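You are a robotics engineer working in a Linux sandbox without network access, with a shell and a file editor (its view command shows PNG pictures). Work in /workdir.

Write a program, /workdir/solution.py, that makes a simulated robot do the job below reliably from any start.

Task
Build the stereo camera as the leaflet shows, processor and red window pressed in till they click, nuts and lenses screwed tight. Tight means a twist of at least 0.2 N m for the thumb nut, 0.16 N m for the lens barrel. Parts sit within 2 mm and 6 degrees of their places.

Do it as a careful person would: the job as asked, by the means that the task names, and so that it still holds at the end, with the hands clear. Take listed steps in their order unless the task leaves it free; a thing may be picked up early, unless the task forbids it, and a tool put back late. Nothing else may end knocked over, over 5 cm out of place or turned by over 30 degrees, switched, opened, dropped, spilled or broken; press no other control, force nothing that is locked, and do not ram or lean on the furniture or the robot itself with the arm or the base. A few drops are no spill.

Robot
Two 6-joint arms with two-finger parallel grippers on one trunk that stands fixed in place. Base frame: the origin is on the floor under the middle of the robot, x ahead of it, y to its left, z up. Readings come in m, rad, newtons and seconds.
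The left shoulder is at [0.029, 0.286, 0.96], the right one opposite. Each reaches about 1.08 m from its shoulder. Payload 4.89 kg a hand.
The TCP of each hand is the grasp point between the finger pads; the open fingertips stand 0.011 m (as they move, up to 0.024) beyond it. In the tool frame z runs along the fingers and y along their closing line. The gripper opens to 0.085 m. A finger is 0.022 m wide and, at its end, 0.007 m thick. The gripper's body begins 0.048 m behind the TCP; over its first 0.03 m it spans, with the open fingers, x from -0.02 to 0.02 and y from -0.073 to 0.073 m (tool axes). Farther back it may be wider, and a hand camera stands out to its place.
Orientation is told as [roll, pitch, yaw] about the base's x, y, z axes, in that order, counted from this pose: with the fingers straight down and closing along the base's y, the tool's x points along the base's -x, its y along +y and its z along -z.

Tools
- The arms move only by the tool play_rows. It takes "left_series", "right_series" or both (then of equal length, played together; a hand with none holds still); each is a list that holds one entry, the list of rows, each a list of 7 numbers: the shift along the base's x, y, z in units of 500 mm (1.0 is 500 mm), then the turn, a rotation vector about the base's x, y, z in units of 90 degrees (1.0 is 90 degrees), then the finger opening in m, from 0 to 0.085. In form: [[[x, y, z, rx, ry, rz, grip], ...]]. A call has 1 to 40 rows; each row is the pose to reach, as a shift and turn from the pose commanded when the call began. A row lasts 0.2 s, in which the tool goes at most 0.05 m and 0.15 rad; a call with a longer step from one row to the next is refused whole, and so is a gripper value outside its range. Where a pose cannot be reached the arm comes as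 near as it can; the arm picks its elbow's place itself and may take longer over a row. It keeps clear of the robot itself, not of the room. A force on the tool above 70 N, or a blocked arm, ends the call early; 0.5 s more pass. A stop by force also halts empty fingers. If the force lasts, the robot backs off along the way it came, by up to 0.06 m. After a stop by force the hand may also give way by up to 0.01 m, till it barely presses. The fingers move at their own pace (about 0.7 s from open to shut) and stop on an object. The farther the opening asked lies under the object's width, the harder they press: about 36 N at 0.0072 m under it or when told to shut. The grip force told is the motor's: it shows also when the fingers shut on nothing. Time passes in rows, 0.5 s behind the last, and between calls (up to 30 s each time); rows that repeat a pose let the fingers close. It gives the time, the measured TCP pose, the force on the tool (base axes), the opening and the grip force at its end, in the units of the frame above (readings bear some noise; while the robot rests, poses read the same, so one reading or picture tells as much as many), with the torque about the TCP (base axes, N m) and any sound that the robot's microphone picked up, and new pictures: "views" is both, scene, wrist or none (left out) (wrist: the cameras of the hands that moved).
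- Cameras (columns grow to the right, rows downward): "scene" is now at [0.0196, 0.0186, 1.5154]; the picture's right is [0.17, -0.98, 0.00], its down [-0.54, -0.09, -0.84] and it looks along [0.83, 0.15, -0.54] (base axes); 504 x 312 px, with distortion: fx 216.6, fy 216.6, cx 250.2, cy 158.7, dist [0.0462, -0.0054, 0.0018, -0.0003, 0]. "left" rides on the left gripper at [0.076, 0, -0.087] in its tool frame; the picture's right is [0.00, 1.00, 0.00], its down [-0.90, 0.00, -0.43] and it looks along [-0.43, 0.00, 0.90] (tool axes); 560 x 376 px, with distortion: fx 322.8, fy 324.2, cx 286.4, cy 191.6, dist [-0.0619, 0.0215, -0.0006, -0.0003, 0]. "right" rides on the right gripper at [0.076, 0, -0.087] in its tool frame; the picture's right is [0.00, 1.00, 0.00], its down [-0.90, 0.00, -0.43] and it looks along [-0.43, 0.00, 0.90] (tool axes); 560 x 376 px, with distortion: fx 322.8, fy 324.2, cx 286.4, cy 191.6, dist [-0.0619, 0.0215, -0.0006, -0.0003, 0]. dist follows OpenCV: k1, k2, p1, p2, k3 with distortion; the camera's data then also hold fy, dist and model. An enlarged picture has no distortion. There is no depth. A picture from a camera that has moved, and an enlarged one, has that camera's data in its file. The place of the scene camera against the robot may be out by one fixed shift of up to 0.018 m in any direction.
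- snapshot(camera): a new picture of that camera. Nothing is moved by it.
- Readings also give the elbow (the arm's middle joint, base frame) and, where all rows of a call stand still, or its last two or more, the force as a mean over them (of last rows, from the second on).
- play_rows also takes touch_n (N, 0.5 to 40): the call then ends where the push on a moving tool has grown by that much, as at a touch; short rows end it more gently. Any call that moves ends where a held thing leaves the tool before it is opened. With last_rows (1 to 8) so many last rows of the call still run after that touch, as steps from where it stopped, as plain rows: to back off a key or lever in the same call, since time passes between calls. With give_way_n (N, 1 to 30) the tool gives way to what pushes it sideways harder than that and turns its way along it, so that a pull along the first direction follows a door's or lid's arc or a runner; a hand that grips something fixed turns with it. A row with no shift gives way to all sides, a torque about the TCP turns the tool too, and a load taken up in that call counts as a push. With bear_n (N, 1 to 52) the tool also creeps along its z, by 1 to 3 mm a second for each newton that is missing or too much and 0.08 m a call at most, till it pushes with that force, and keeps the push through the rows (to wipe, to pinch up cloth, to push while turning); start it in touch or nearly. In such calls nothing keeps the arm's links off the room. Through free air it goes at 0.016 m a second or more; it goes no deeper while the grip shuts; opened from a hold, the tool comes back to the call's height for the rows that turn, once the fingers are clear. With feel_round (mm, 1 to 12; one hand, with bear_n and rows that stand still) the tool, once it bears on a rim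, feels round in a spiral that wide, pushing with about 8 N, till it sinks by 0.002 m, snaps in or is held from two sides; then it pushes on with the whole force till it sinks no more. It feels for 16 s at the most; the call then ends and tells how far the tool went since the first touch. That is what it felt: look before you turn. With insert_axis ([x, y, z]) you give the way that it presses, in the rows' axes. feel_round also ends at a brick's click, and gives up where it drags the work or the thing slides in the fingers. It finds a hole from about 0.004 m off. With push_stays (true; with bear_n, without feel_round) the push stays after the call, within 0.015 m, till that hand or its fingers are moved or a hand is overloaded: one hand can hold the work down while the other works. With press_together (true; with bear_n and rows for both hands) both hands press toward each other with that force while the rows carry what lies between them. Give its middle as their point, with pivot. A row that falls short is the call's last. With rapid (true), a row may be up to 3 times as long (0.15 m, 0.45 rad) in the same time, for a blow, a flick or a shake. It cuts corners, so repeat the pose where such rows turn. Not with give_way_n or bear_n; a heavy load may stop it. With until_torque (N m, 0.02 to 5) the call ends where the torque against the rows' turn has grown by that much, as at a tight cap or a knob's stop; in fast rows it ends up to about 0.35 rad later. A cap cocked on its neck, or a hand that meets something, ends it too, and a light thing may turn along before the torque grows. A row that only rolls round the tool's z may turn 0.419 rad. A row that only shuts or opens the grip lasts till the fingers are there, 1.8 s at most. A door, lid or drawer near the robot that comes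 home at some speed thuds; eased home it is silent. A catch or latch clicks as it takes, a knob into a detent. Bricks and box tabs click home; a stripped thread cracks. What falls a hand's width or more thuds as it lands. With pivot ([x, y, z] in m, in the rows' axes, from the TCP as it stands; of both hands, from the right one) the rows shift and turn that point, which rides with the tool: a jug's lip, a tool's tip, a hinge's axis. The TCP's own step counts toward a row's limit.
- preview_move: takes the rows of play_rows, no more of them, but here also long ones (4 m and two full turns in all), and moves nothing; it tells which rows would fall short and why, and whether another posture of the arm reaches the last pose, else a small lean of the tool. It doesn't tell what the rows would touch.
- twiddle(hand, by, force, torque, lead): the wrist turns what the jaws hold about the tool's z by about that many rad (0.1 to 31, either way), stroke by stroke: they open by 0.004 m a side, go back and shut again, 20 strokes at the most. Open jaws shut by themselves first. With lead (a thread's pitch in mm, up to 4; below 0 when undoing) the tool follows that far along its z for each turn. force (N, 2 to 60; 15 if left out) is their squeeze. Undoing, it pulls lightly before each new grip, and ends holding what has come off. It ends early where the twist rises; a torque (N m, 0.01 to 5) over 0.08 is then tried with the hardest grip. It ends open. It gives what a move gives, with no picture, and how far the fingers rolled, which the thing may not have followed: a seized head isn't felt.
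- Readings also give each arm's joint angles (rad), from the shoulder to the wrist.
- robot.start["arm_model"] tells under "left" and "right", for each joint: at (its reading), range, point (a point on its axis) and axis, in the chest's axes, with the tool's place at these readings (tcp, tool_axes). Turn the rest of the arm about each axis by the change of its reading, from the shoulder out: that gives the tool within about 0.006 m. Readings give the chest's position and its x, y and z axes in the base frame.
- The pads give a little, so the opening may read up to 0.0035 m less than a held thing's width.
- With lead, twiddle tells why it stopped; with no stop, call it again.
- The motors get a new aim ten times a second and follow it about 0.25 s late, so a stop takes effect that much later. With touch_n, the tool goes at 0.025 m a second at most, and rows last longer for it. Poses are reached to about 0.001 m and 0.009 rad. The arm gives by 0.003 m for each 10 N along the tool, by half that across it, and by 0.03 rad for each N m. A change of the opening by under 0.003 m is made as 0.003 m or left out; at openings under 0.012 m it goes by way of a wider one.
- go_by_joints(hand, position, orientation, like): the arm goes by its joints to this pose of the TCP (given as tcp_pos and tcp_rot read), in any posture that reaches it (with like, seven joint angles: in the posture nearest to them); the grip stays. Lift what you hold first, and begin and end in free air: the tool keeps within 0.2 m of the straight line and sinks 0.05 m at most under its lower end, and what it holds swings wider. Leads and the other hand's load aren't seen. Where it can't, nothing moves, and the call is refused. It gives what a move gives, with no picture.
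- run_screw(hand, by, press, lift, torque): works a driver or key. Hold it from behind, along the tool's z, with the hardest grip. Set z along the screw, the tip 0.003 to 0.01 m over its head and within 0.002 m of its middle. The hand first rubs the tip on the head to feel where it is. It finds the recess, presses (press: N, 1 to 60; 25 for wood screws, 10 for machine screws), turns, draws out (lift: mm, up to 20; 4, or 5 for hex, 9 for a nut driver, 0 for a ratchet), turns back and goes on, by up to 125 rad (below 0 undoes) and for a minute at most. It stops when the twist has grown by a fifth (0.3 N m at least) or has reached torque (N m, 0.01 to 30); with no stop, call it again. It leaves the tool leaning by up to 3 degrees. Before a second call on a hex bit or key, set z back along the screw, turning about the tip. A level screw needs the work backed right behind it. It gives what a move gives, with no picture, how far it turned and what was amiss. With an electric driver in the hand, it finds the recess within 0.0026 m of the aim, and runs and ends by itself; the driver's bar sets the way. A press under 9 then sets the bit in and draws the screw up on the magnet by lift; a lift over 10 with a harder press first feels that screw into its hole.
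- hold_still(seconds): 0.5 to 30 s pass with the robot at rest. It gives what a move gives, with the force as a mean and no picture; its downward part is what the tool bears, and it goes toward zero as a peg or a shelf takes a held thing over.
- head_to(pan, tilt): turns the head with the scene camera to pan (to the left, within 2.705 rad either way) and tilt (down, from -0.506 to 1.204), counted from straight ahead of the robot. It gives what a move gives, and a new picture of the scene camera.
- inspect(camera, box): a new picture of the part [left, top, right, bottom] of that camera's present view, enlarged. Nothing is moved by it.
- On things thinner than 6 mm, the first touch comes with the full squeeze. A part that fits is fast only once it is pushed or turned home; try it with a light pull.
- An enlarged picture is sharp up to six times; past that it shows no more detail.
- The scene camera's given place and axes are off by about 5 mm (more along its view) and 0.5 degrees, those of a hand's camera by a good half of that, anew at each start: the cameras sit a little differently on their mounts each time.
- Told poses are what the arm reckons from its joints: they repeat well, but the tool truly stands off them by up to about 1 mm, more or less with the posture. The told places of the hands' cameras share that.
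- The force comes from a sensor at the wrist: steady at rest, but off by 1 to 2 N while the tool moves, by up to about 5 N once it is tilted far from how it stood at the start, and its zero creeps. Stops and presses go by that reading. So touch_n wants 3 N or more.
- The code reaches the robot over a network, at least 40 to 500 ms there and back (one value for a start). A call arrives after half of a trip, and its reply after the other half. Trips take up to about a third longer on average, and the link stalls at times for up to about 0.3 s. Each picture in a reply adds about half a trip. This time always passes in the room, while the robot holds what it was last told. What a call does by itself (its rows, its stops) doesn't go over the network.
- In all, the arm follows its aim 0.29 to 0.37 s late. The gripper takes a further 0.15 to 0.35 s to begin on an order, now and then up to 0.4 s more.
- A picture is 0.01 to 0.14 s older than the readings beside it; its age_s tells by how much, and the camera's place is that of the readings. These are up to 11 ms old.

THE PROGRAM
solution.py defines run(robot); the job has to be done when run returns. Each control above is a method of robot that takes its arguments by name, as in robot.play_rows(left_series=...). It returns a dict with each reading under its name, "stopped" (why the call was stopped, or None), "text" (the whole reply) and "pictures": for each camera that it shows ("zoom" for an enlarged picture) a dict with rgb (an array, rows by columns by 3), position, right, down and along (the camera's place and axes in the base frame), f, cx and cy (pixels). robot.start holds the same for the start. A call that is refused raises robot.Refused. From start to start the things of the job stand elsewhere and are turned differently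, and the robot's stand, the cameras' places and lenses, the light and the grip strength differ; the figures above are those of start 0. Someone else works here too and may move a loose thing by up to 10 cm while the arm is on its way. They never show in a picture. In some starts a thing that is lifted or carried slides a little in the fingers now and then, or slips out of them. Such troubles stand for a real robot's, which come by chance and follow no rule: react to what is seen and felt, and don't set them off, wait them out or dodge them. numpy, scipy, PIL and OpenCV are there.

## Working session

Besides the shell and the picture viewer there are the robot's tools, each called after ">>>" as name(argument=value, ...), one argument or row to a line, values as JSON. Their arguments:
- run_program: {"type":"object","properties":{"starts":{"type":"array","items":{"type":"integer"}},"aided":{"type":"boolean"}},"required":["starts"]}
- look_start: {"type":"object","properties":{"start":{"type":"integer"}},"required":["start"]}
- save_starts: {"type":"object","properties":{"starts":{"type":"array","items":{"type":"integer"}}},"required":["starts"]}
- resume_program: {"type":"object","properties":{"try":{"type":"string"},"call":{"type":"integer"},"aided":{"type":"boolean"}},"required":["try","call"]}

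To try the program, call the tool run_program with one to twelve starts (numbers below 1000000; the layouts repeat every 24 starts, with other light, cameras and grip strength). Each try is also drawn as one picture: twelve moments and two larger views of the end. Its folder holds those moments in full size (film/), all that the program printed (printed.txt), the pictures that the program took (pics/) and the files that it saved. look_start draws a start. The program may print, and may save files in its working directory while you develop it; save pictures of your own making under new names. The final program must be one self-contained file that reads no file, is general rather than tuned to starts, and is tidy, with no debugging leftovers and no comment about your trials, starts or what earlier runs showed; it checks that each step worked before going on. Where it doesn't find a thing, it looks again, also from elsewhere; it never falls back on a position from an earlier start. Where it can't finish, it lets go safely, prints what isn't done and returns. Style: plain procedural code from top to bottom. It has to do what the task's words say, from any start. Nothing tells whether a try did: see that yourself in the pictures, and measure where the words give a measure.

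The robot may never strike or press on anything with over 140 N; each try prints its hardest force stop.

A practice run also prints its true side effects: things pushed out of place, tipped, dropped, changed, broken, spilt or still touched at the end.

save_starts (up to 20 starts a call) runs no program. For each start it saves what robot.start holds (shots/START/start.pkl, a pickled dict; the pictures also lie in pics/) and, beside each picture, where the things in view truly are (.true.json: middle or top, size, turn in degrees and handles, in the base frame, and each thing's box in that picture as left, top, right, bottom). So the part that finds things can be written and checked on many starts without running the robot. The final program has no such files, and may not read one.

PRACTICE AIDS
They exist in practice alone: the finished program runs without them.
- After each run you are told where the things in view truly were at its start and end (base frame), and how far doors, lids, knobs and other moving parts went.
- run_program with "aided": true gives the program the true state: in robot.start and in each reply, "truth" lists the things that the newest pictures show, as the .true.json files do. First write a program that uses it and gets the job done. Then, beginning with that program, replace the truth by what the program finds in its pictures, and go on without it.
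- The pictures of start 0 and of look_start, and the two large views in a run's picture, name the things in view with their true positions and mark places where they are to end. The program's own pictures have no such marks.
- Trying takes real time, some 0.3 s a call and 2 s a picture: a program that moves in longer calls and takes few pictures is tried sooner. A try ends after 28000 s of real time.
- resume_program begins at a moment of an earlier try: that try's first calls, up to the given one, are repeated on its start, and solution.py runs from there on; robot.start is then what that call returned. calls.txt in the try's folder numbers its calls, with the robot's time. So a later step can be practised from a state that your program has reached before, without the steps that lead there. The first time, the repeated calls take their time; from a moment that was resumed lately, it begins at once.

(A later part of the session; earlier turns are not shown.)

```bash
cd /workdir; ls; wc -l src/*.py; cat src/00_head.py src/10_models.py
```

```text
dev
mos.py
pics
runs
shots
solution.py
src
src_old1
src_old2
start0
trace.txt
  103 src/00_head.py
  179 src/10_models.py
   88 src/20_vision.py
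  120 src/30_arm.py
  108 src/40_look.py
   85 src/45_survey.py
  172 src/50_plan.py
   94 src/60_handle.py
  261 src/70_build.py
 1210 total
"""Builds the stereo camera of the leaflet.

Lengths are in mm, angles in rad, and a pose is a 4 x 4 matrix in the robot's base frame.
"""
from functools import cache

import cv2
import numpy as np
from numpy import pi
from numpy.linalg import inv, norm
from scipy.ndimage import gaussian_filter1d
from scipy.spatial.transform import Rotation

X, Y, Z = np.eye(3)
DOWN = np.diag([-1.0, 1.0, -1.0, 1.0])
SIDES = {"left": 1, "right": -1}
TABLE = 740

bench = {}      # the robot, its newest readings and what is known of the table
hands = {}      # for each hand: its camera, the opening asked of it and what it holds
things = []     # the parts that were found: kind, pose and, once built in, the seat on the back plate


class Setback(Exception):
    """A step did not go as it should."""


# ---------------------------------------------------------------- Geometry

def frame(shift=(0, 0, 0), turn=(0, 0, 0)):
    pose = np.eye(4)
    pose[:3, :3] = Rotation.from_rotvec(turn).as_matrix()
    pose[:3, 3] = shift
    return pose


def carry(pose, points):
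    return np.asarray(points, float) @ pose[:3, :3].T + pose[:3, 3]


def twist(pose):
    """The shift and the rotation vector of a pose."""
    return np.r_[pose[:3, 3], Rotation.from_matrix(pose[:3, :3]).as_rotvec()]


def raised(pose, height):
    return frame(height * Z) @ pose


def yaw_of(pose):
    return np.arctan2(pose[1, 0], pose[0, 0])


def upright(pose, height):
    """The same place and yaw, but level and at this height."""
    return frame((*pose[:2, 3], height), yaw_of(pose) * Z)


def wrap(angle):
    return (angle + pi) % (2 * pi) - pi


def grid(spans, step):
    """The points of a grid that reaches so far to either side along each axis."""
    axes = [step * np.arange(-(span // step), span // step + 1) for span in spans]
    return np.stack(np.meshgrid(*axes), -1).reshape(-1, len(spans))


def block(sx, sy, low, high, at=(0, 0), radius=0):
    """An upright convex solid, as the planes that bound it: a box, grown sideways by a radius."""
    angles = np.arange(16) * pi / 8
    normals = np.column_stack([np.cos(angles), np.sin(angles)])
    reach = np.abs(normals) @ [sx / 2, sy / 2] + radius + normals @ at
    walls = np.column_stack([normals, np.zeros(16), -reach])
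    return np.vstack([walls, [0, 0, 1, -high], [0, 0, -1, low]])


def drum(radius, low, high, at=(0, 0)):
    return block(0, 0, low, high, at, radius)


def posed(solids, pose, grow=0):
    """The solids in a pose, with their walls moved out by grow; their ends only ever move in."""
    solids = np.asarray(solids) @ inv(pose)
    solids[..., 3] -= np.r_[np.full(16, grow), min(grow, 0), min(grow, 0)]
    return solids


def heights_over(solids, points):
    """For each solid, plane and point: how far the point lies outside the plane."""
    return solids[..., :3] @ points.T + solids[..., 3:]


def hidden(points, eye, solids):
    """Which points the solids hide from the eye."""
    start = heights_over(solids, points)
    change = heights_over(solids, eye[None]) - start
    crossing = -start / np.where(np.abs(change) < 1e-9, 1e-9, change)
    enter = np.where(change <= -1e-9, crossing, 0).max(1)
    leave = np.where(change > -1e-9, crossing, 1).min(1)
    return (enter < leave).any(0)


# ---------------------------------------------------------------- What the parts look like
# An edge is sampled as rows of five vectors: the point, the edge's direction, the way out of the
# part, the way it has to face the camera to be seen, and the tint that is stronger inside than outside.

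LIGHT = np.ones(3) / 3
DARK = -LIGHT
RED = np.array([1, -1, 0])
GOLD = np.array([0.7, 0.3, -1])
GREEN = np.array([-1, 1.5, -0.7])
BLUE = np.array([-1, -0.2, 1.1])
PURPLE = np.array([0.4, -1.1, 0.6])
VIOLET = np.array([-0.3, -0.9, 1])
GREY = np.array([1.2, -1.4, 0.5])
REDDER, GREENER, BLUER = np.eye(3)
NEAR, FAR = 1, -1


def ring(radius, z, tint, at=(0, 0), side=0, hole=False):
    count = int(np.clip(5 * radius, 20, 60))
    angles = (np.arange(count) + 0.5) * 2 * pi / count
    radial = np.column_stack([np.cos(angles), np.sin(angles), np.zeros(count)])
    out = -radial if hole else radial
    return np.stack([radial * radius + [*at, z], np.cross(Z, radial), out, side * out, np.tile(tint, (count, 1))], 1)


def line(start, end, out, tint, side=0, step=2.0):
    start, end = np.array(start, float), np.array(end, float)
    length = norm(end - start)
    count = max(2, round(length / step))
    points = start + np.outer((np.arange(count) + 0.5) / count, end - start)
    vectors = (end - start) / length, out, side * out, tint
    return np.stack([points, *(np.tile(vector, (count, 1)) for vector in vectors)], 1)


def rectangle(sx, sy, z, tint, at=(0, 0), side=0, step=2.0, trim=1.0):
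    lines = []
    for out, along, across, length in ((X, Y, sx, sy), (-X, Y, sx, sy), (Y, X, sy, sx), (-Y, X, sy, sx)):
        middle, half = [*at, z] + out * across / 2, along * (length / 2 - trim)
        lines.append(line(middle - half, middle + half, out, tint, side, step))
    return np.concatenate(lines)


def plate_edges():
    edges = [rectangle(257.7, 57, 9, GREY, step=4, trim=3),
             ring(10.48, 17.2, DARK, (18, 0), FAR), ring(10.48, 10, DARK, (18, 0), NEAR),
             rectangle(18, 32, 11.25, DARK, (-19, 0), FAR), rectangle(18, 32, 10, DARK, (-19, 0), NEAR)]
    for s in (1, -1):
        edges += [rectangle(30.3, 30.3, 11.1, VIOLET, (55 * s, 0), FAR, trim=3),
                  rectangle(30.3, 30.3, 10, DARK, (55 * s, 0), NEAR, trim=3)]
        for z, side in ((10, NEAR), (16.35, FAR)):
            edges += [line((13.7 * s - 19, -10, z), (13.7 * s - 19, 10, z), s * X, DARK, side),
                      line((-24, 21.7 * s, z), (-14, 21.7 * s, z), s * Y, DARK, side)]
    return edges


def plate_solids():
    solids = [block(258, 58, 0, 9), drum(10.5, 9, 17.2, (18, 0))]
    for s in (1, -1):
        solids += [drum(3, 9, 24, (113 * s, 0)), block(2.2, 23, 9, 16.3, (12.6 * s - 19, 0)),
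                   block(13, 2.2, 9, 16.3, (-19, 20.6 * s))]
        solids += [drum(1.5, 9, 18, (x + 16.5 * s, 16.5 * s)) for x in (55, -55)]
    return solids


def processor_edges():
    edges = [rectangle(22, 37.8, z, PURPLE, side=side, step=1.3) for z, side in ((1.6, FAR), (0, NEAR))]
    for s in (1, -1):
        edges.append(line((7.84 * s, -11, 18.15), (7.84 * s, 11, 18.15), s * X, PURPLE, FAR))
        edges += [line((fin - 0.4, 13 * s, 18.15), (fin + 0.4, 13 * s, 18.15), s * Y, PURPLE, FAR)
                  for fin in 3.57 * np.arange(-2, 3)]
    return edges


def cover_edges():
    edges = [rectangle(160.2, 53.4, 27.9, BLUE, side=FAR, step=5, trim=4),
             rectangle(159.2, 52.3, 0, BLUE, side=NEAR, step=5, trim=4)]
    for x, outer, inner, top in ((55, 16.74, 12.6, 34.5), (-55, 16.74, 12.6, 34.5), (18, 10.94, 7.18, 31.5)):
        edges += [ring(outer, top, REDDER, (x, 0)), ring(inner, top - 0.6, REDDER, (x, 0), NEAR, hole=True),
                  ring(inner + 0.4, top, REDDER, (x, 0), FAR, hole=True)]
    for s in (1, -1):
        edges.append(ring(3.53, 4.3, BLUER, (113 * s, 0), hole=True))
        for z, side in ((4.3, FAR), (0, NEAR)):
            edges.append(line((127 * s, -12, z), (127 * s, 12, z), s * X, BLUE, side))
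            edges += [line((90 * s, 13.9 * t, z), (125 * s, 13.9 * t, z), t * Y, BLUE, side, 3) for t in (1, -1)]
    return edges


def part(name, edges, solids, radius, height, period, width, grip_at, grip_yaws=np.arange(24) * pi / 12):
    """The period is the turn after which the part is the same again: 0 for a round one. It is held
    across its width, with the fingertips at the height grip_at and the tool at one of the yaws."""
    return {"name": name, "edges": np.concatenate(edges), "solids": np.array(solids), "radius": radius,
            "height": height, "period": period, "width": width, "grip_at": grip_at, "grip_yaws": grip_yaws}


PARTS = {
    "plate": part("back plate", plate_edges(), plate_solids(), 132, 24, 2 * pi, 58, 2, (0, pi)),
    "processor": part("processor", processor_edges(), [block(22, 38, 0, 1.6), block(16, 26, 0, 18)],
                      22, 18.5, pi, 16, 7.5, (pi / 2, -pi / 2)),
    "projector": part("dot projector",
                      [ring(7.07, 22.5, GOLD, side=FAR), ring(6.98, 0.2, GOLD, side=NEAR),
                       ring(3.97, 24.1, GOLD, hole=True)],
                      [drum(7, 0, 24)], 7, 24, 0, 14, 10),
    "board": part("sensor board",
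                  [rectangle(40.63, 40.63, 1.6, GREEN, side=FAR), rectangle(40.83, 40.83, 0, GREEN, side=NEAR),
                   ring(12.5, 13.1, -GREENER, side=FAR), ring(12.5, 1.6, -GREENER, side=NEAR),
                   ring(3.1, 1.65, RED, (16.53, 16.53)), ring(3.1, 1.65, RED, (-16.53, -16.53))],
                  [block(41, 41, 0, 1.6), drum(12.5, 0, 13.4)], 29, 13.6, pi, 25, 4),
    "filter": part("filter cell",
                   [ring(9.06, 12.75, RED, side=FAR), ring(8.96, 0.56, RED, side=NEAR),
                    ring(6.55, 13.4, RED, hole=True)],
                   [drum(9, 0, 13.5)], 9, 14, 0, 18, 7),
    "cover": part("front cover", cover_edges(),
                  [block(160, 54, 0, 28.5), block(254, 28, 0, 4.3), drum(16.7, 0, 34.5, (55, 0)),
                   drum(16.7, 0, 34.5, (-55, 0)), drum(11, 0, 31.5, (18, 0))],
                  128, 35, 2 * pi, 54, 6, (0, pi)),
    "nut": part("thumb nut",
                [ring(12.24, 15.18, GREY, side=FAR), ring(12.82, 14.8, GREY, side=NEAR),
                 ring(3.49, 15, LIGHT, side=FAR, hole=True), ring(3.49, 14.6, LIGHT, side=NEAR, hole=True)],
                [drum(8, 0, 5), drum(12.8, 5, 14.8)], 13, 15, 0, 25.5, 4),
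    "window": part("red window",
                   [ring(11.03, 14.3, RED, side=FAR), ring(11, 3.82, RED, side=NEAR), ring(6.98, 16.1, RED, hole=True)],
                   [drum(7, 0, 4), drum(11, 4, 15)], 11, 16, 0, 22, 7),
    "lens": part("lens barrel",
                 [ring(15.4, 32.7, DARK, side=FAR), ring(15.96, 6, DARK, side=NEAR),
                  ring(15.73, 28.95, LIGHT, side=NEAR), ring(15.73, 30.45, DARK, side=NEAR)],
                 [drum(12.5, 0, 6), drum(16, 6, 27), drum(15.4, 6, 32.7)], 16.5, 33, 0, 32.6, 17.5),
}


# The leaflet's steps. For each: the part, its place along the back plate, and heights above the table of its
# underside: where it clears what it goes into, under which it has found its way in, where it comes to
# rest, and where it is home.
STEPS = [dict(zip(("kind", "x", "over", "entered", "rest", "home"), step)) for step in (
    ("processor", -19, 19.5, 15.2, 13.1, 12),
    ("projector", 18, 20.5, 14.5, 10, 10),
    ("board", 55, 21, 16, 12, 12),
    ("board", -55, 21, 16, 12, 12),
    ("filter", 55, 28.5, 23.3, 21.1, 21.1),
    ("filter", -55, 28.5, 23.3, 21.1, 21.1),
    ("cover", 0, 38, 20, 10, 10),
    ("nut", 113, 27, 22.8, 21.3, 14.3),
    ("nut", -113, 27, 22.8, 21.3, 14.3),
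    ("window", 18, 45, 41, 39, 37.9),
    ("lens", 55, 47.5, 43.8, 42.5, 38.5),
    ("lens", -55, 47.5, 43.8, 42.5, 38.5))]
PRESSED = {"processor": 18.4, "window": 15.7}     # the height of the face to press on
SCREWED = {"nut": 0.2, "lens": 0.16}            # the twist that counts as tight, in N m
PITCH = 1


def tip_reach(opening):
    """How far the fingertips stand beyond the TCP."""
    return np.interp(opening, [20, 40, 60, 72, 85], [24.2, 22.6, 19.0, 15.7, 10.95])


def finger_edges(opening):
    tip, inner = tip_reach(opening), opening / 2
    edges = []
    for s in (1, -1):
        edges += [line((10.95, s * (inner + 1.55), tip - 36), (10.95, s * (inner + 1.55), tip - 8), -s * Y, LIGHT),
                  line((10.95, s * (inner + 6.58), tip - 33), (10.95, s * (inner + 6.58), tip - 13), s * Y, LIGHT),
                  line((-10.95, s * inner, tip - 36), (-10.95, s * inner, tip - 8), -s * Y, DARK),
                  line((-4, s * inner, tip), (4, s * inner, tip), -s * Y, DARK, step=1.3),
                  line((9.5, s * (inner + 1.5), tip - 1.28), (9.5, s * (inner + 5.8), tip - 1.28), Z, DARK, step=0.5),
                  line((10.95, s * (inner + 2.2), tip - 37.4), (10.95, s * (inner + 5.8), tip - 37.4), -Z, LIGHT,
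                       step=0.7)]
    return np.concatenate(edges)


def finger_boxes(opening):
    """The fingers and their knuckles, as boxes from corner to corner in the tool's frame."""
    tip, inner = tip_reach(opening), opening / 2
    return [((-width, s * inner, tip - back), (width, s * (inner + thick), tip - front))
            for width, thick, front, back in ((11, 6.5, 0, 6.5), (11, 13, 6.5, 38), (14, 27, 38, 65)) for s in (1, -1)]


BODY_BOXES = [((-20, -73, -78), (20, 73, -48)), ((-45, -45, -200), (45, 45, -78)), ((40, -30, -130), (100, 30, -72))]
```

```bash
cd /workdir; cat src/20_vision.py src/30_arm.py
```

```text
# ---------------------------------------------------------------- Measuring a part by its edges

def project(view, points):
    """Where points show in a view, and how far off they are."""
    seen = carry(inv(view["pose"]), points)
    depth = np.maximum(seen[..., 2], 1.0)
    return view["centre"] + view["f"] * seen[..., :2] / depth[..., None], depth


def sample(image, at):
    return cv2.remap(image, at.astype(np.float32), None, cv2.INTER_LINEAR, borderMode=cv2.BORDER_REPLICATE)


def outline(edges, pose, view):
    """Where the edges show in a view, and the outward normal of each there."""
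    at, along, out = (project(view, carry(pose, edges[:, 0] + step))[0]
                      for step in (0, 0.1 * edges[:, 1], 0.1 * edges[:, 2]))
    normal = (along - at)[:, ::-1] * [1, -1]
    normal *= (np.sign(np.sum(normal * (out - at), 1)) / (norm(normal, axis=1) + 1e-12))[:, None]
    return at, normal


def in_sight(edges, pose, view, solids):
    """The edges that face the camera, lie in the picture and are not behind one of the solids."""
    points, eye = carry(pose, edges[:, 0]), view["pose"][:3, 3]
    rays = (eye - points) @ pose[:3, :3]
    facing = np.sum(edges[:, 3] * rays, 1) > 0.03 * norm(rays, axis=1)
    at = project(view, points)[0]
    inside = np.all((at > 6) & (at < np.array(view["image"].shape[1::-1]) - 7), 1)
    return edges[(facing | ~edges[:, 3].any(1)) & inside & ~hidden(points, eye, solids)]


def search(sights, poses, shifts, grain):
    """Of these poses, each moved by each shift, the one whose edges agree best with the views."""
    scores = np.tile(-0.3 * norm(shifts, axis=1), (len(poses), 1))
    for view, edges in sights:
        scale = view["f"] / project(view, carry(poses[0], edges[:, 0].mean(0)))[1]
        image = cv2.GaussianBlur(view["image"], (0, 0), max(0.4 * grain * scale, 0.3))
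        for score, pose in zip(scores, poses):
            across = outline(edges, pose, view)[1] * max(0.7 * grain * scale, 1)
            at = project(view, carry(pose, edges[:, 0]) + shifts[:, None])[0]
            contrast = sample(image, at - across) - sample(image, at + across)
            score += np.tanh(np.einsum("snc,nc->sn", contrast, edges[:, 4]) / 25).sum(1)
    best_pose, best_shift = np.unravel_index(scores.argmax(), scores.shape)
    return frame(shifts[best_shift]) @ poses[best_pose]


def match(view, edges, pose, reach):
    """Looks across each edge for its step in the picture: gives the points, their pixels and their normals."""
    at, normal = outline(edges, pose, view)
    span = reach * view["f"] / np.median(project(view, carry(pose, edges[:, 0]))[1])
    steps = 0.5 * np.arange(-int(2 * span) - 5, int(2 * span) + 6)
    profiles = np.einsum("nsc,nc->ns", sample(view["image"], at[:, None] + steps[:, None] * normal[:, None]),
                         edges[:, 4])
    slope = -8 * gaussian_filter1d(profiles, 2.0, axis=1, order=1, mode="nearest")
    before, here, after = slope[:, :-2], slope[:, 1:-1], slope[:, 2:]
    merit = np.where((here >= before) & (here > after), here, 0) * np.exp(-0.5 * (steps[1:-1] / (0.8 * span + 1)) ** 2)
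    offset = steps[1:-1] + 0.25 * (before - after) / np.minimum(before - 2 * here + after, -1e-9)
    offset = np.take_along_axis(offset, merit.argmax(1)[:, None], 1)
    found = merit.max(1) > 3
    return edges[found, 0], (at + offset * normal)[found], normal[found]


def fit(sights, pose, slack, prior):
    """Fits the pose to the views, within the slack (three shifts, three turns) of the prior one.
    Gives the pose and the share of the edges that were found where it puts them."""
    slack = np.array(slack, float)
    pixel = max(project(view, pose[:3, 3])[1] / view["f"] for view, _ in sights)
    tolerance = max(0.3, 0.9 * pixel)
    for reach in tolerance * np.array([5, 3.3, 2, 1.3]):
        matches = [(view, *match(view, edges, pose, reach)) for view, edges in sights]
        for _ in range(4):
            slopes, misses = [], []
            for view, points, pixels, normals in matches:
                to_camera = inv(view["pose"]) @ pose
                seen = carry(to_camera, points)
                ray = seen[:, :2] / seen[:, 2:]
                misses.append(np.sum((ray - (pixels - view["centre"]) / view["f"]) * normals, 1) * seen[:, 2])
                push = np.column_stack([normals, -np.sum(normals * ray, 1)]) @ to_camera[:3, :3]
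                slopes.append(np.hstack([push, np.cross(points, push)]))
            slopes, misses = np.concatenate(slopes), np.concatenate(misses)
            weighted = slopes.T / (tolerance * (1 + (misses / max(reach / 4, 0.3)) ** 2)) ** 2
            step = np.linalg.solve(weighted @ slopes + np.diag(slack ** -2),
                                   -weighted @ misses - twist(inv(prior) @ pose) / slack ** 2)
            pose = pose @ frame(step[:3], step[3:])
    return pose, np.sum(np.abs(misses) < tolerance) / sum(len(edges) for _, edges in sights)


# ---------------------------------------------------------------- Moving the arms

def call(control, **arguments):
    try:
        reply = getattr(bench["robot"], control)(**arguments)
    except bench["robot"].Refused as refusal:
        raise Setback(f"{control} was refused: {refusal}")
    sounds = reply["text"].partition("heard:")[2]
    bench["clicked"] |= "snap" in sounds or "click" in sounds
    if "left_tcp_pos" in reply:
        bench["readings"] = reply
        for hand, state in hands.items():
            if state["load"]:
                state["load"]["pose"] = tool(hand) @ state["in_hand"]
    return reply


def reading(hand, name):
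    return np.array(bench["readings"][f"{hand}_{name}"], float)


def gap_of(hand):
    return 1000 * reading(hand, "opening")


def tool(hand):
    turn = Rotation.from_euler("xyz", reading(hand, "tcp_rot")).as_rotvec()
    return frame(1000 * reading(hand, "tcp_pos"), turn) @ DOWN


def aim(hand):
    """The pose last commanded, from which rows are counted."""
    return hands[hand]["aim"]


def posture(hand, pose):
    """For a pose of the tool: how far the arm stays short of its full stretch, its heading and the wrist's roll."""
    wrist = carry(pose, -242 * Z) - hands[hand]["shoulder"]
    heading = np.arctan2(wrist[1], wrist[0]) + SIDES[hand] * np.arcsin(134 / max(norm(wrist[:2]), 134))
    across = np.array([-np.sin(heading), np.cos(heading), 0])
    link = np.cross(pose[:3, 2], across)
    link /= norm(link)
    stretch = norm(wrist - 100 * link - (wrist @ across) * across)
    return 816.8 - stretch, heading, np.arctan2(-link @ pose[:3, 1], -link @ pose[:3, 0])


def coordinates(hand, pose):
    """A pose as place, lean and yaw, with the yaw counted the way that the wrist can get there."""
    axis = np.cross(-Z, pose[:3, 2])
    lean = axis * np.arccos(min(-pose[2, 2], 1.0)) / (norm(axis) + 1e-12)
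    _, heading, roll = posture(hand, pose)
    yaw = heading + roll + wrap(yaw_of(frame(turn=-lean) @ pose @ DOWN) - heading - roll)
    return np.r_[pose[:3, 3], lean, yaw]


def play(hand, poses, **options):
    """Takes the tool through the poses, a row each."""
    start, turn, rows = aim(hand), np.zeros(3), []
    for pose in poses:
        short = twist(pose @ inv(start))[3:]
        turn = short if norm(short - turn) < pi else short * (1 - 2 * pi / norm(short))
        rows.append([*(pose - start)[:3, 3] / 500, *turn / (pi / 2), hands[hand]["opening"] / 1000])
    reply = call("play_rows", **{f"{hand}_series": [rows]}, **options)
    told, real, stopped = poses[-1].copy(), tool(hand), reply["stopped"]
    if norm(twist(told @ inv(real))[3:]) > 0.03 or stopped and "row's line" not in stopped:
        told = real
    miss = (real - told)[:3, 3]
    told[:3, 3] += miss * np.where(np.abs(miss) > 1.3, 1, 0.3)
    hands[hand]["aim"] = told
    load = hands[hand]["load"]
    if load and ("left the tool" in (stopped or "") or gap_of(hand) < PARTS[load["kind"]]["width"] - 5):
        let_go(hand, FINGER_ROOM)
        forget(load)
        raise Setback(f"the {PARTS[load['kind']]['name']} slipped out of the fingers")
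    return reply


def move(hand, goal, pace=45, **options):
    """Goes straight to the goal, by at most pace mm a row, and tells whether nothing stopped it."""
    start, end = coordinates(hand, aim(hand)), coordinates(hand, goal)
    way = end - start
    count = int(max(norm(way[:3]) / pace, (norm(way[3:6]) + abs(way[6])) / 0.13)) + 1
    speeds = np.r_[0.25, 0.6, np.ones(count - 1), 0.5, 0.15] if count > 1 and pace > 10 else np.ones(count)
    stations = start + np.outer(np.r_[np.cumsum(speeds) / speeds.sum(), 1], way)
    poses = [frame(station[:3], station[3:6]) @ frame(turn=station[6] * Z) @ DOWN for station in stations]
    for rows in np.array_split(np.array(poses), len(poses) // 41 + 1):
        if play(hand, rows, **options)["stopped"]:
            return False
    return True


def set_fingers(hand, opening):
    hands[hand]["opening"] = float(np.clip(opening, 0, 85))
    play(hand, [aim(hand)] * 3)


def let_go(hand, room):
    load, hands[hand]["load"] = hands[hand]["load"], None
    set_fingers(hand, PARTS[load["kind"]]["width"] + room)


def bear(hand, force):
    """Pushes along the fingers with this force for a moment."""
    play(hand, [aim(hand)] * 10, bear_n=force)


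def roll_of(hand):
    return posture(hand, tool(hand))[2]


def spin(hand, start, end, pace, lead=0, **options):
    """From the start pose, rolls the wrist to the end by at most pace a row, rising by the lead for each turn.
    Tells what stopped it, if anything."""
    angle = end - roll_of(hand)
    speeds = np.r_[0, 0, np.minimum([0.05, 0.15, 0.3], pace), np.full(int(abs(angle) / pace), pace)]
    turns = angle * np.cumsum(speeds) / speeds.sum()
    poses = [raised(start @ frame(turn=-turn * Z), lead * turn / (2 * pi)) for turn in turns]
    return play(hand, poses, **options)["stopped"]
```

```bash
cd /workdir; cat src/40_look.py src/45_survey.py
```

```text
# ---------------------------------------------------------------- Keeping track of the parts

def forget(thing):
    things[:] = [other for other in things if other is not thing]


def loose(kind):
    return [thing for thing in things if thing["kind"] == kind and thing["seat"] is None]


def built(kind, x):
    """The part of this kind that sits at this place along the back plate, if there is one."""
    return next((thing for thing in things if thing["kind"] == kind and thing["seat"] is not None
                 and abs(thing["seat"][0, 3] - x) < 10), None)


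def update(thing, pose):
    """Notes the thing's pose. The back plate and all that is built in go together."""
    thing["pose"] = pose
    if thing["seat"] is not None:
        bench["work"] = pose @ inv(thing["seat"])
        for other in things:
            if other["seat"] is not None:
                other["pose"] = bench["work"] @ other["seat"]


def solids_around(*but):
    solids = [posed(PARTS[thing["kind"]]["solids"], thing["pose"]) for thing in things
              if not any(thing is other for other in but)]
    return np.concatenate([np.zeros((0, 18, 4)), *solids])


# ---------------------------------------------------------------- Looking closely

def camera_of(hand):
    return {"pose": tool(hand) @ hands[hand]["mount"], "f": hands[hand]["f"], "centre": hands[hand]["centre"]}


def zoom(hand, point, radius):
    """An enlarged view from the hand's camera that shows at least the radius around the point."""
    camera, size = camera_of(hand), hands[hand]["size"]
    at, depth = project(camera, point)
    half = size * np.clip(radius * camera["f"] / depth / size[1], 1 / 12, 1 / 2)
    at = np.clip(at, half, size - half)
    picture = call("inspect", camera=hand, box=[int(edge) for edge in (*at - half, *at + half)])["pictures"]["zoom"]
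    return {"image": cv2.GaussianBlur(picture["rgb"].astype(np.float32), (0, 0), 0.8), "pose": camera["pose"],
            "f": picture["f"], "centre": np.array([picture["cx"], picture["cy"]])}


def close_up(hand, thing, margin):
    model = PARTS[thing["kind"]]
    radius = min(model["radius"] + model["height"] / 4 + margin, 70)
    return zoom(hand, carry(thing["pose"], model["height"] / 2 * Z), radius)


def calibrate(hand):
    """Finds how the camera really sits on the hand, from where it sees the open fingers, and tells whether it could."""
    pose, edges = tool(hand), finger_edges(gap_of(hand))
    views = [zoom(hand, carry(pose, (0, 46 * s, -8)), 24) for s in (1, -1)]
    sights = [(view, in_sight(edges, pose, view, np.zeros((0, 1, 4)))) for view in views]
    shifts = grid((8, 8, 16), 1) @ views[0]["pose"][:3, :3].T
    seen = search([(view, edges[::2]) for view, edges in sights], [pose], shifts, 1)
    seen, share = fit(sights, seen, (10, 10, 10, 0.01, 0.01, 0.01), seen)
    if share > 0.7:
        hands[hand]["mount"] = inv(seen) @ views[0]["pose"]
    return share > 0.7


def sighting(hand, thing, pose, view):
    """The view, with those edges of the thing that it should show."""
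    model = PARTS[thing["kind"]]
    fingers = [block(abs(b[0] - a[0]), abs(b[1] - a[1]), a[2], b[2], ((a[0] + b[0]) / 2, (a[1] + b[1]) / 2))
               for a, b in finger_boxes(gap_of(hand))]
    solids = [posed(model["solids"], pose, -0.7), posed(fingers, tool(hand), 0.7)]
    for other in things:
        if other is not thing:
            joined = thing["seat"] is not None and other["seat"] is not None
            place = pose @ inv(thing["seat"]) @ other["seat"] if joined else other["pose"]
            solids.append(posed(PARTS[other["kind"]]["solids"], place, 1.2))
    return view, in_sight(model["edges"], pose, view, np.concatenate(solids))


def measure(hand, thing, view, pose, span, swing=0.1, rise=0.3, tilt=0.004):
    """Fits the thing to the view, after a search of span mm and swing rad around the pose. Rise and tilt tell
    how unsure its height and level are. Gives its pose and the share of the edges that bear it out."""
    swing = swing if PARTS[thing["kind"]]["period"] else 0
    slack = (3, 3, rise, tilt, tilt, 0.1 if swing else 1e-4)
    for grain in (4, 2, 1, 0):
        edges = sighting(hand, thing, pose, view)[1]
        if len(edges) < 12:
            return pose, 0
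        if grain and span > grain ** 2 - 2:
            step = grain / norm(edges[:, 0, :2], axis=1).max()
            poses = [pose @ frame(turn=turn * Z) for turn in grid([swing], step)]
            pose = search([(view, edges[::grain])], poses, grid((span, span, 0), grain), grain)
            span, swing = min(span, grain), min(swing, step)
    return fit([(view, edges)], pose, slack, pose)


def locate(hand, thing, view, span=8, swing=0.1):
    """Measures the thing near where it should stand, and tells whether it is there."""
    level = TABLE + thing["seat"][2, 3] if thing["seat"] is not None else thing["level"]
    pose, share = measure(hand, thing, view, upright(thing["pose"], level), span, swing)
    if share > 0.55:
        update(thing, pose)
    return share > 0.55


# ---------------------------------------------------------------- Finding the parts on the table

CELL = 10
CELLS = np.stack(np.meshgrid(np.arange(400, 1200, CELL), np.arange(-700, 701, CELL), [TABLE], indexing="ij"), -1)[:, :, 0]


def off_table(image):
    """Which pixels do not show the table's green."""
    logs = np.log(image + 10)
    tint, light = logs[..., ::2] - logs[..., 1:2], logs[..., 1]
    green = (tint[..., 0] < -0.08) & (tint[..., 1] < 0) & (image[..., 1] > 50)
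    if green.mean() < 0.02:
        return np.ones(green.shape, bool)
    return (norm(tint - np.median(tint[green], 0), axis=2) > 0.11) | (light < np.median(light[green]) - 0.8)


def silhouette(view, thing, margin):
    points = PARTS[thing["kind"]]["edges"][:, 0]
    at, depth = project(view, carry(thing["pose"], np.vstack([points, points * [1, 1, 0]])))
    shape, hull = np.zeros(view["image"].shape[:2], np.uint8), cv2.convexHull(at.round().astype(np.int32))
    if depth.min() > 30:
        cv2.fillConvexPoly(shape, hull, 1)
        cv2.polylines(shape, [hull], True, 1, 1 + int(2 * margin * view["f"] / depth.mean()))
    return shape > 0


def on_level(view, pixels, level):
    """The points at this height that the pixels show."""
    rays = np.column_stack([(pixels - view["centre"]) / view["f"], np.ones(len(pixels))]) @ view["pose"][:3, :3].T
    return view["pose"][:3, 3] + rays * (level - view["pose"][2, 3]) / np.minimum(rays[:, 2:], -0.1)


def identify(hand, view, pixels):
    """The part that makes this blob in the view, if it is one."""
    points = on_level(view, pixels, TABLE + 10)
    middle, sides, angle = cv2.minAreaRect(points[:, :2].astype(np.float32))
    yaw, length = np.radians(angle) + (sides[0] < sides[1]) * pi / 2, max(sides)
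    if 200 < length < 330 and min(sides) < 130:
        guesses = [(kind, yaw + flip, 0.1) for kind in ("plate", "cover") for flip in (0, pi)]
    elif 10 < length < 85:
        guesses = [(kind, turn, pi / 4 + 0.1) for kind, model in PARTS.items()
                   if 0.2 * length < model["radius"] < 1.2 * length for turn in np.arange(0, model["period"] or 1, pi / 2)]
    else:
        return None
    closer, middle = zoom(hand, (*middle, TABLE + 10), length / 2 + 12), project(view, (*middle, TABLE + 10))[0]
    best, found = 0.65, None
    for kind, yaw, swing in guesses:
        thing = {"kind": kind, "seat": None, "level": TABLE}
        guess = frame(on_level(view, middle[None], TABLE + PARTS[kind]["height"] / 2)[0], yaw * Z)
        thing["pose"], share = measure(hand, thing, closer, upright(guess, TABLE), 10, swing)
        if share > best:
            best, found = share, thing
    return found


def look_around(hand):
    """Brings what is known of the parts and of the bare table up to date with all that the hand's camera shows."""
    view = zoom(hand, tool(hand)[:3, 3], np.inf)
    taken = off_table(view["image"])
    for thing in [thing for thing in things if thing["seat"] is None and thing is not hands[hand]["load"]]:
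        shape = silhouette(view, thing, 0)
        if shape.sum() > 30 and not shape[[0, -1]].any() and not shape[:, [0, -1]].any() and taken[shape].mean() < 0.15:
            forget(thing)
    strange = np.zeros_like(taken)
    while True:
        for thing in things:
            taken &= ~silhouette(view, thing, 6)
        count, labels, boxes, _ = cv2.connectedComponentsWithStats((taken & ~strange).astype(np.uint8))
        whole = np.all((boxes[:, :2] > 0) & (boxes[:, :2] + boxes[:, 2:4] < taken.shape[::-1]), 1)
        blobs = [label for label in range(1, count) if whole[label] and boxes[label, 4] > 25]
        if not blobs:
            break
        blob = labels == max(blobs, key=lambda label: boxes[label, 4])
        found = identify(hand, view, np.argwhere(blob)[:, ::-1])
        if found and not any(norm((found["pose"] - thing["pose"])[:2, 3]) < 12 for thing in things):
            things.append(found)
        else:
            strange |= blob
    state = sample(np.where(strange, 1, np.where(taken, 0, 2)).astype(np.float32), project(view, CELLS)[0])
    at = project(view, CELLS)[0]
    shown = np.all((at > 2) & (at < np.array(taken.shape[::-1]) - 3), 2)
    bench["bare"][shown & (state == 2)] = True
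    bench["bare"][shown & (state == 1)] = False
```

```bash
cd /workdir; cat src/50_plan.py src/60_handle.py
```

```text
# ---------------------------------------------------------------- Choosing hand, hold and way

FINGER_ROOM = 16    # how much wider than a part the fingers come down around it
RELEASE_ROOM = 6    # and how much wider they open to let go of it
HIGHEST = TABLE + 130   # the TCP has to get this high over any place that it works at


def box_points(boxes, step):
    return np.concatenate([np.stack(np.meshgrid(*(np.linspace(a, b, int(abs(b - a) / step) + 2)
                                                  for a, b in zip(*box))), -1).reshape(-1, 3) for box in boxes])


@cache
def hand_points(opening):
    boxes = finger_boxes(opening)
    return np.vstack([box_points(boxes[:2], 4), box_points(boxes[2:], 8), box_points(BODY_BOXES, 15)])


def gaps(points, solids):
    """How far each solid lies from the nearest of the points."""
    return heights_over(solids, points).max(1).min(1)


def strain(hand, pose, opening, solids):
    """How awkward a pose of the tool is: infinite where the arm can't take it or the hand would touch something."""
    slack, _, roll = posture(hand, pose)
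    slack = min(slack, posture(hand, raised(pose, HIGHEST - pose[2, 3]))[0])
    if slack < 4 or abs(roll) > 2.85:
        return np.inf
    points = carry(pose, hand_points(opening))
    points = points[points[:, 2] < max(TABLE + 85, points[:, 2].min() + 1)]
    room = gaps(points, solids[gaps(pose[None, :3, 3], solids) < 170])
    if np.any(room < 0.5) or points[:, 2].min() < TABLE + 1:
        return np.inf
    return 0.5 * abs(roll) + 20 / slack + np.sum(6 / (room[room < 12] + 2) - 6 / 14)


def holds(kind, pitch=0.0, roll=0.0):
    """The poses of the tool, in the part's frame, with which it can hold the part. To reach farther it can
    lean about its closing line (pitch) and across it (roll)."""
    model = PARTS[kind]
    height = 4 + 4 * np.sin(abs(pitch)) + (model["width"] / 2 + 2) * np.sin(abs(roll)) if pitch or roll else model["grip_at"]
    fingertip = frame((-7 * np.sign(pitch), 0, tip_reach(model["width"]))) @ DOWN
    return [frame((x, 0, height), yaw * Z) @ frame(turn=roll * X) @ frame(turn=pitch * Y) @ fingertip
            for yaw in model["grip_yaws"] for x in ((0, -25, 25) if model["radius"] > 100 else (0,))]


def takes(thing, start, room=FINGER_ROOM, leans=((0, 0),)):
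    """The ways to take the thing at the start, the least awkward first: (cost, hand, hold)."""
    solids, opening = solids_around(thing), PARTS[thing["kind"]]["width"] + room
    ways = [(strain(hand, start @ hold, opening, solids) + 4 * abs(pitch) + 8 * abs(roll)
             + 0.04 * abs(carry(hold, 22 * Z)[0]), hand, hold)
            for pitch, roll in leans for hold in holds(thing["kind"], pitch, roll) for hand in SIDES]
    return sorted((way for way in ways if way[0] < np.inf), key=lambda way: way[0])


def leaning_takes(thing):
    rolls = (0, 0.15, -0.15, 0.3, -0.3) if thing["kind"] in ("cover", "processor") else (0,)
    return takes(thing, thing["pose"], leans=[(pitch, roll) for pitch in grid([0.61], 0.15)[:, 0] for roll in rolls])


def alike(kind, pose):
    """The poses in which the part is the same as in this one."""
    return [pose @ frame(turn=turn * Z) for turn in np.arange(0, 2 * pi - 0.01, PARTS[kind]["period"] or pi / 12)]


def direct_way(thing, start, goal):
    """The least awkward way to take the thing from start to goal in one upright hold: (cost, hand, hold, goal)."""
    model, solids, ways = PARTS[thing["kind"]], solids_around(thing), []
    options = takes(thing, start)
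    for side in SIDES:
        for cost, hand, hold in [option for option in options if option[1] == side][:24 if model["period"] else 3]:
            ways += [(cost + strain(hand, end @ hold, model["width"] + RELEASE_ROOM, solids)
                      + 0.15 * abs(coordinates(hand, end @ hold) - coordinates(hand, start @ hold))[6], hand, hold, end)
                     for end in alike(thing["kind"], goal)]
    return min(ways, key=lambda way: way[0], default=(np.inf, None, None, None))


def stretch_left(hand, point):
    """How far the arm stays short of its full stretch with the fingers straight down over the point."""
    return posture(hand, frame((*point[:2], HIGHEST)) @ DOWN)[0]


def free_spots(thing, toward):
    """Poses in which the thing would stand free on the table, the roomiest and least out of the way first."""
    model = PARTS[thing["kind"]]
    room = CELL * (cv2.distanceTransform(bench["bare"].astype(np.uint8), cv2.DIST_L2, 5) - 1)
    footprints = solids_around(thing)[:, :16]
    room = np.minimum(room, heights_over(footprints, CELLS.reshape(-1, 3)).max(1).min(0).reshape(room.shape))
    cells, spots = np.argwhere(room[::2, ::2] > 20) * 2, []
    places = CELLS[tuple(cells.T)]
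    detour = norm(places - thing["pose"][:3, 3], axis=1) + 1.2 * norm(places - toward, axis=1)
    for turn in grid([pi / 2], pi / 12)[:, 0] if model["period"] else [0]:
        yaw = yaw_of(thing["pose"]) + turn
        rim = (carry(frame(turn=yaw * Z), model["edges"][::3, 0])[:, :2] / CELL).round().astype(int)
        covered = np.clip(cells[:, None] + np.unique(rim, axis=0), 0, np.array(room.shape) - 1)
        clear = room[covered[..., 0], covered[..., 1]].min(1)
        spots += [(way / 100 + 60 / gap + abs(turn), place, yaw)
                  for way, gap, place in zip(detour, clear, places) if gap > 12]
    return (frame(place, yaw * Z) for _, place, yaw in sorted(spots, key=lambda spot: spot[0]))


def stopover(thing, hand, hold, toward, suits):
    """A free spot where this hold can set the thing down and that suits what is to come, if there is one."""
    solids, opening = solids_around(thing), PARTS[thing["kind"]]["width"] + FINGER_ROOM
    spots = (spot for spot in free_spots(thing, toward)
             if stretch_left(hand, spot[:3, 3]) > 20 and suits(spot) and strain(hand, spot @ hold, opening, solids) < 4)
    return next(spots, None)


# ---------------------------------------------------------------- Getting about

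def clear_height(hand, goal):
    """The height of the TCP at which the hand and its load pass over all that is on the way to the goal."""
    start, load = tool(hand), hands[hand]["load"]
    way = np.linspace(start[:2, 3], goal[:2, 3], 30)
    leaning = max(start[2, 2], goal[2, 2]) > -0.99
    reach = max(160 if leaning else 70, PARTS[load["kind"]]["radius"] + 45 if load else 0)
    tops = [thing["pose"][2, 3] + PARTS[thing["kind"]]["height"] for thing in things if thing is not load
            and gaps(np.c_[way, np.zeros(30)], posed(PARTS[thing["kind"]]["solids"], thing["pose"])[:, :16]).min() < reach]
    hang = start[2, 3] - load["pose"][2, 3] + (16 if leaning else 0) if load else 25
    return max(tops + [TABLE + 10]) + hang + (12 if load else 30)


def go(hand, goal, pace=45):
    """A move through free air, which nothing should stop."""
    if not move(hand, goal, pace):
        raise Setback(f"the {hand} arm was stopped: {bench['readings']['stopped']}")


def cross(hand, goal):
    """Goes up, across and down to the goal."""
    start, level = aim(hand), clear_height(hand, goal)
    pace = 18 if hands[hand]["load"] else 45
    if start[2, 3] < level - 1:
        go(hand, raised(start, level - start[2, 3]), pace)
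    if goal[2, 3] < level - 1:
        go(hand, raised(goal, level - goal[2, 3]), pace)
    go(hand, goal, pace)


def park(hand):
    cross(hand, frame((470, 430 * SIDES[hand], TABLE + 230)) @ DOWN)
    hands[hand]["out"] = False


def travel(hand, goal):
    """Crosses to the goal once the other arm has made room."""
    for other in SIDES:
        if other != hand and hands[other]["out"]:
            park(other)
    hands[hand]["out"] = True
    cross(hand, goal)


def rise_over(hand, x, y, height=260):
    """Takes the camera high over this place; far places are looked at from nearer by, with the hand leaning."""
    lean = 0.25 if x > 780 else 0
    travel(hand, frame((np.clip(x, 600, 820), y, TABLE + height), -lean * Y) @ DOWN)
    if hands[hand]["opening"] < 85:
        set_fingers(hand, 85)


def survey(shift=0, wanted=None):
    """Looks over the whole table within reach, or until a part of the wanted kind is found."""
    for hand in sorted(SIDES, key=lambda hand: not hands[hand]["out"]):
        for x, y in ((660, 400), (660, 230), (660, 70), (810, 70), (810, 230), (810, 400)):
            if not loose(wanted):
                rise_over(hand, x - shift / 4, SIDES[hand] * y + shift, 260 + abs(shift) / 2)
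                look_around(hand)


# ---------------------------------------------------------------- Taking and putting down

def name_of(thing):
    return PARTS[thing["kind"]]["name"]


def pick(hand, thing, hold):
    """Measures the thing from above, grips it and notes how it sits in the fingers."""
    model = PARTS[thing["kind"]]
    hands[hand]["opening"] = model["width"] + FINGER_ROOM
    travel(hand, raised(thing["pose"] @ hold, model["height"] + 10))
    if not locate(hand, thing, close_up(hand, thing, 14)):
        forget(thing)
        raise Setback(f"the {model['name']} is not where it was")
    goal = thing["pose"] @ hold
    go(hand, raised(goal, model["height"]))
    if not move(hand, goal, 4, touch_n=6):
        forget(thing)
        raise Setback(f"the fingers met something beside the {model['name']}")
    set_fingers(hand, 0)
    if not -2.5 < gap_of(hand) - model["width"] < 7:
        forget(thing)
        raise Setback(f"the fingers missed the {model['name']}")
    pose, share = measure(hand, thing, close_up(hand, thing, 3), thing["pose"], 3, 0.05, 0.2)
    if share > 0.4:
        thing["pose"] = pose
    hands[hand].update(load=thing, in_hand=inv(tool(hand)) @ thing["pose"], share=max(share, 0.5))


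def check_hold(hand):
    thing = hands[hand]["load"]
    pose, share = measure(hand, thing, close_up(hand, thing, 3), thing["pose"], 2, 0.03, tilt=0.01)
    slide = twist(inv(thing["pose"]) @ pose)
    if norm(slide[:3]) > 0.6 or norm(slide[3:]) > 0.02 or share < 0.65 * hands[hand]["share"]:
        raise Setback(f"the {name_of(thing)} has slid in the fingers")


def set_down(hand, spot):
    thing = hands[hand]["load"]
    travel(hand, raised(spot @ inv(hands[hand]["in_hand"]), 12))
    move(hand, raised(aim(hand), -18), 1.5, touch_n=4)
    let_go(hand, FINGER_ROOM)
    thing.update(pose=upright(thing["pose"], TABLE), level=TABLE)


def relay(thing, toward, suits=lambda spot: True):
    """Moves the thing to a free spot on the table that suits, and tells whether there was a way to."""
    options = takes(thing, thing["pose"])[:1] or leaning_takes(thing)[:8]
    for _, hand, hold in options:
        spot = stopover(thing, hand, hold, toward, suits)
        if spot is not None:
            pick(hand, thing, hold)
            set_down(hand, spot)
            return True
    return False


def make_room(thing, pose):
    """Moves the loose part that stands nearest to the thing, in this pose, out of the way."""
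    solids = posed(PARTS[thing["kind"]]["solids"], pose)[:, :16]
    others = [(gaps(carry(other["pose"], PARTS[other["kind"]]["edges"][:, 0]), solids).min(), other)
              for other in things if other is not thing and other["seat"] is None]
    gap, other = min(others, key=lambda entry: entry[0], default=(np.inf, None))
    if gap > 60 or not relay(other, other["pose"][:3, 3], lambda spot: norm((spot - other["pose"])[:3, 3]) > 50):
        raise Setback(f"neither hand can get at the {name_of(thing)} or its place")


def find(kind):
    """The loose parts of this kind; if none is known, the table is searched again from other places."""
    for shift in (0, 70, -70):
        if not loose(kind):
            survey(shift, kind)
    if not loose(kind):
        raise Setback(f"no {PARTS[kind]['name']} is to be seen")
    return loose(kind)


def fetch(kind, goal):
    """Takes up a part of this kind with a hand and hold that can put it at the goal. Where it stands too far
    for that, it is first brought nearer. Gives the hand and the pose, alike to the goal, to put the part in."""
    for _ in range(4):
        ways = [(direct_way(thing, thing["pose"], goal), thing) for thing in find(kind)]
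        (cost, hand, hold, end), thing = min(ways, key=lambda way: (way[0][0], norm((way[1]["pose"] - goal)[:3, 3])))
        if cost < np.inf:
            pick(hand, thing, hold)
            return hand, end
        able = {hand for end in alike(kind, goal)[:2] for _, hand, _ in takes(thing, end, RELEASE_ROOM)}
        if not able:
            make_room(thing, goal)
        elif not relay(thing, goal[:3, 3], lambda spot: any(stretch_left(hand, spot[:3, 3]) > 25 for hand in able)):
            make_room(thing, thing["pose"])
    raise Setback(f"no way was found to bring the {PARTS[kind]['name']} to its place")
```

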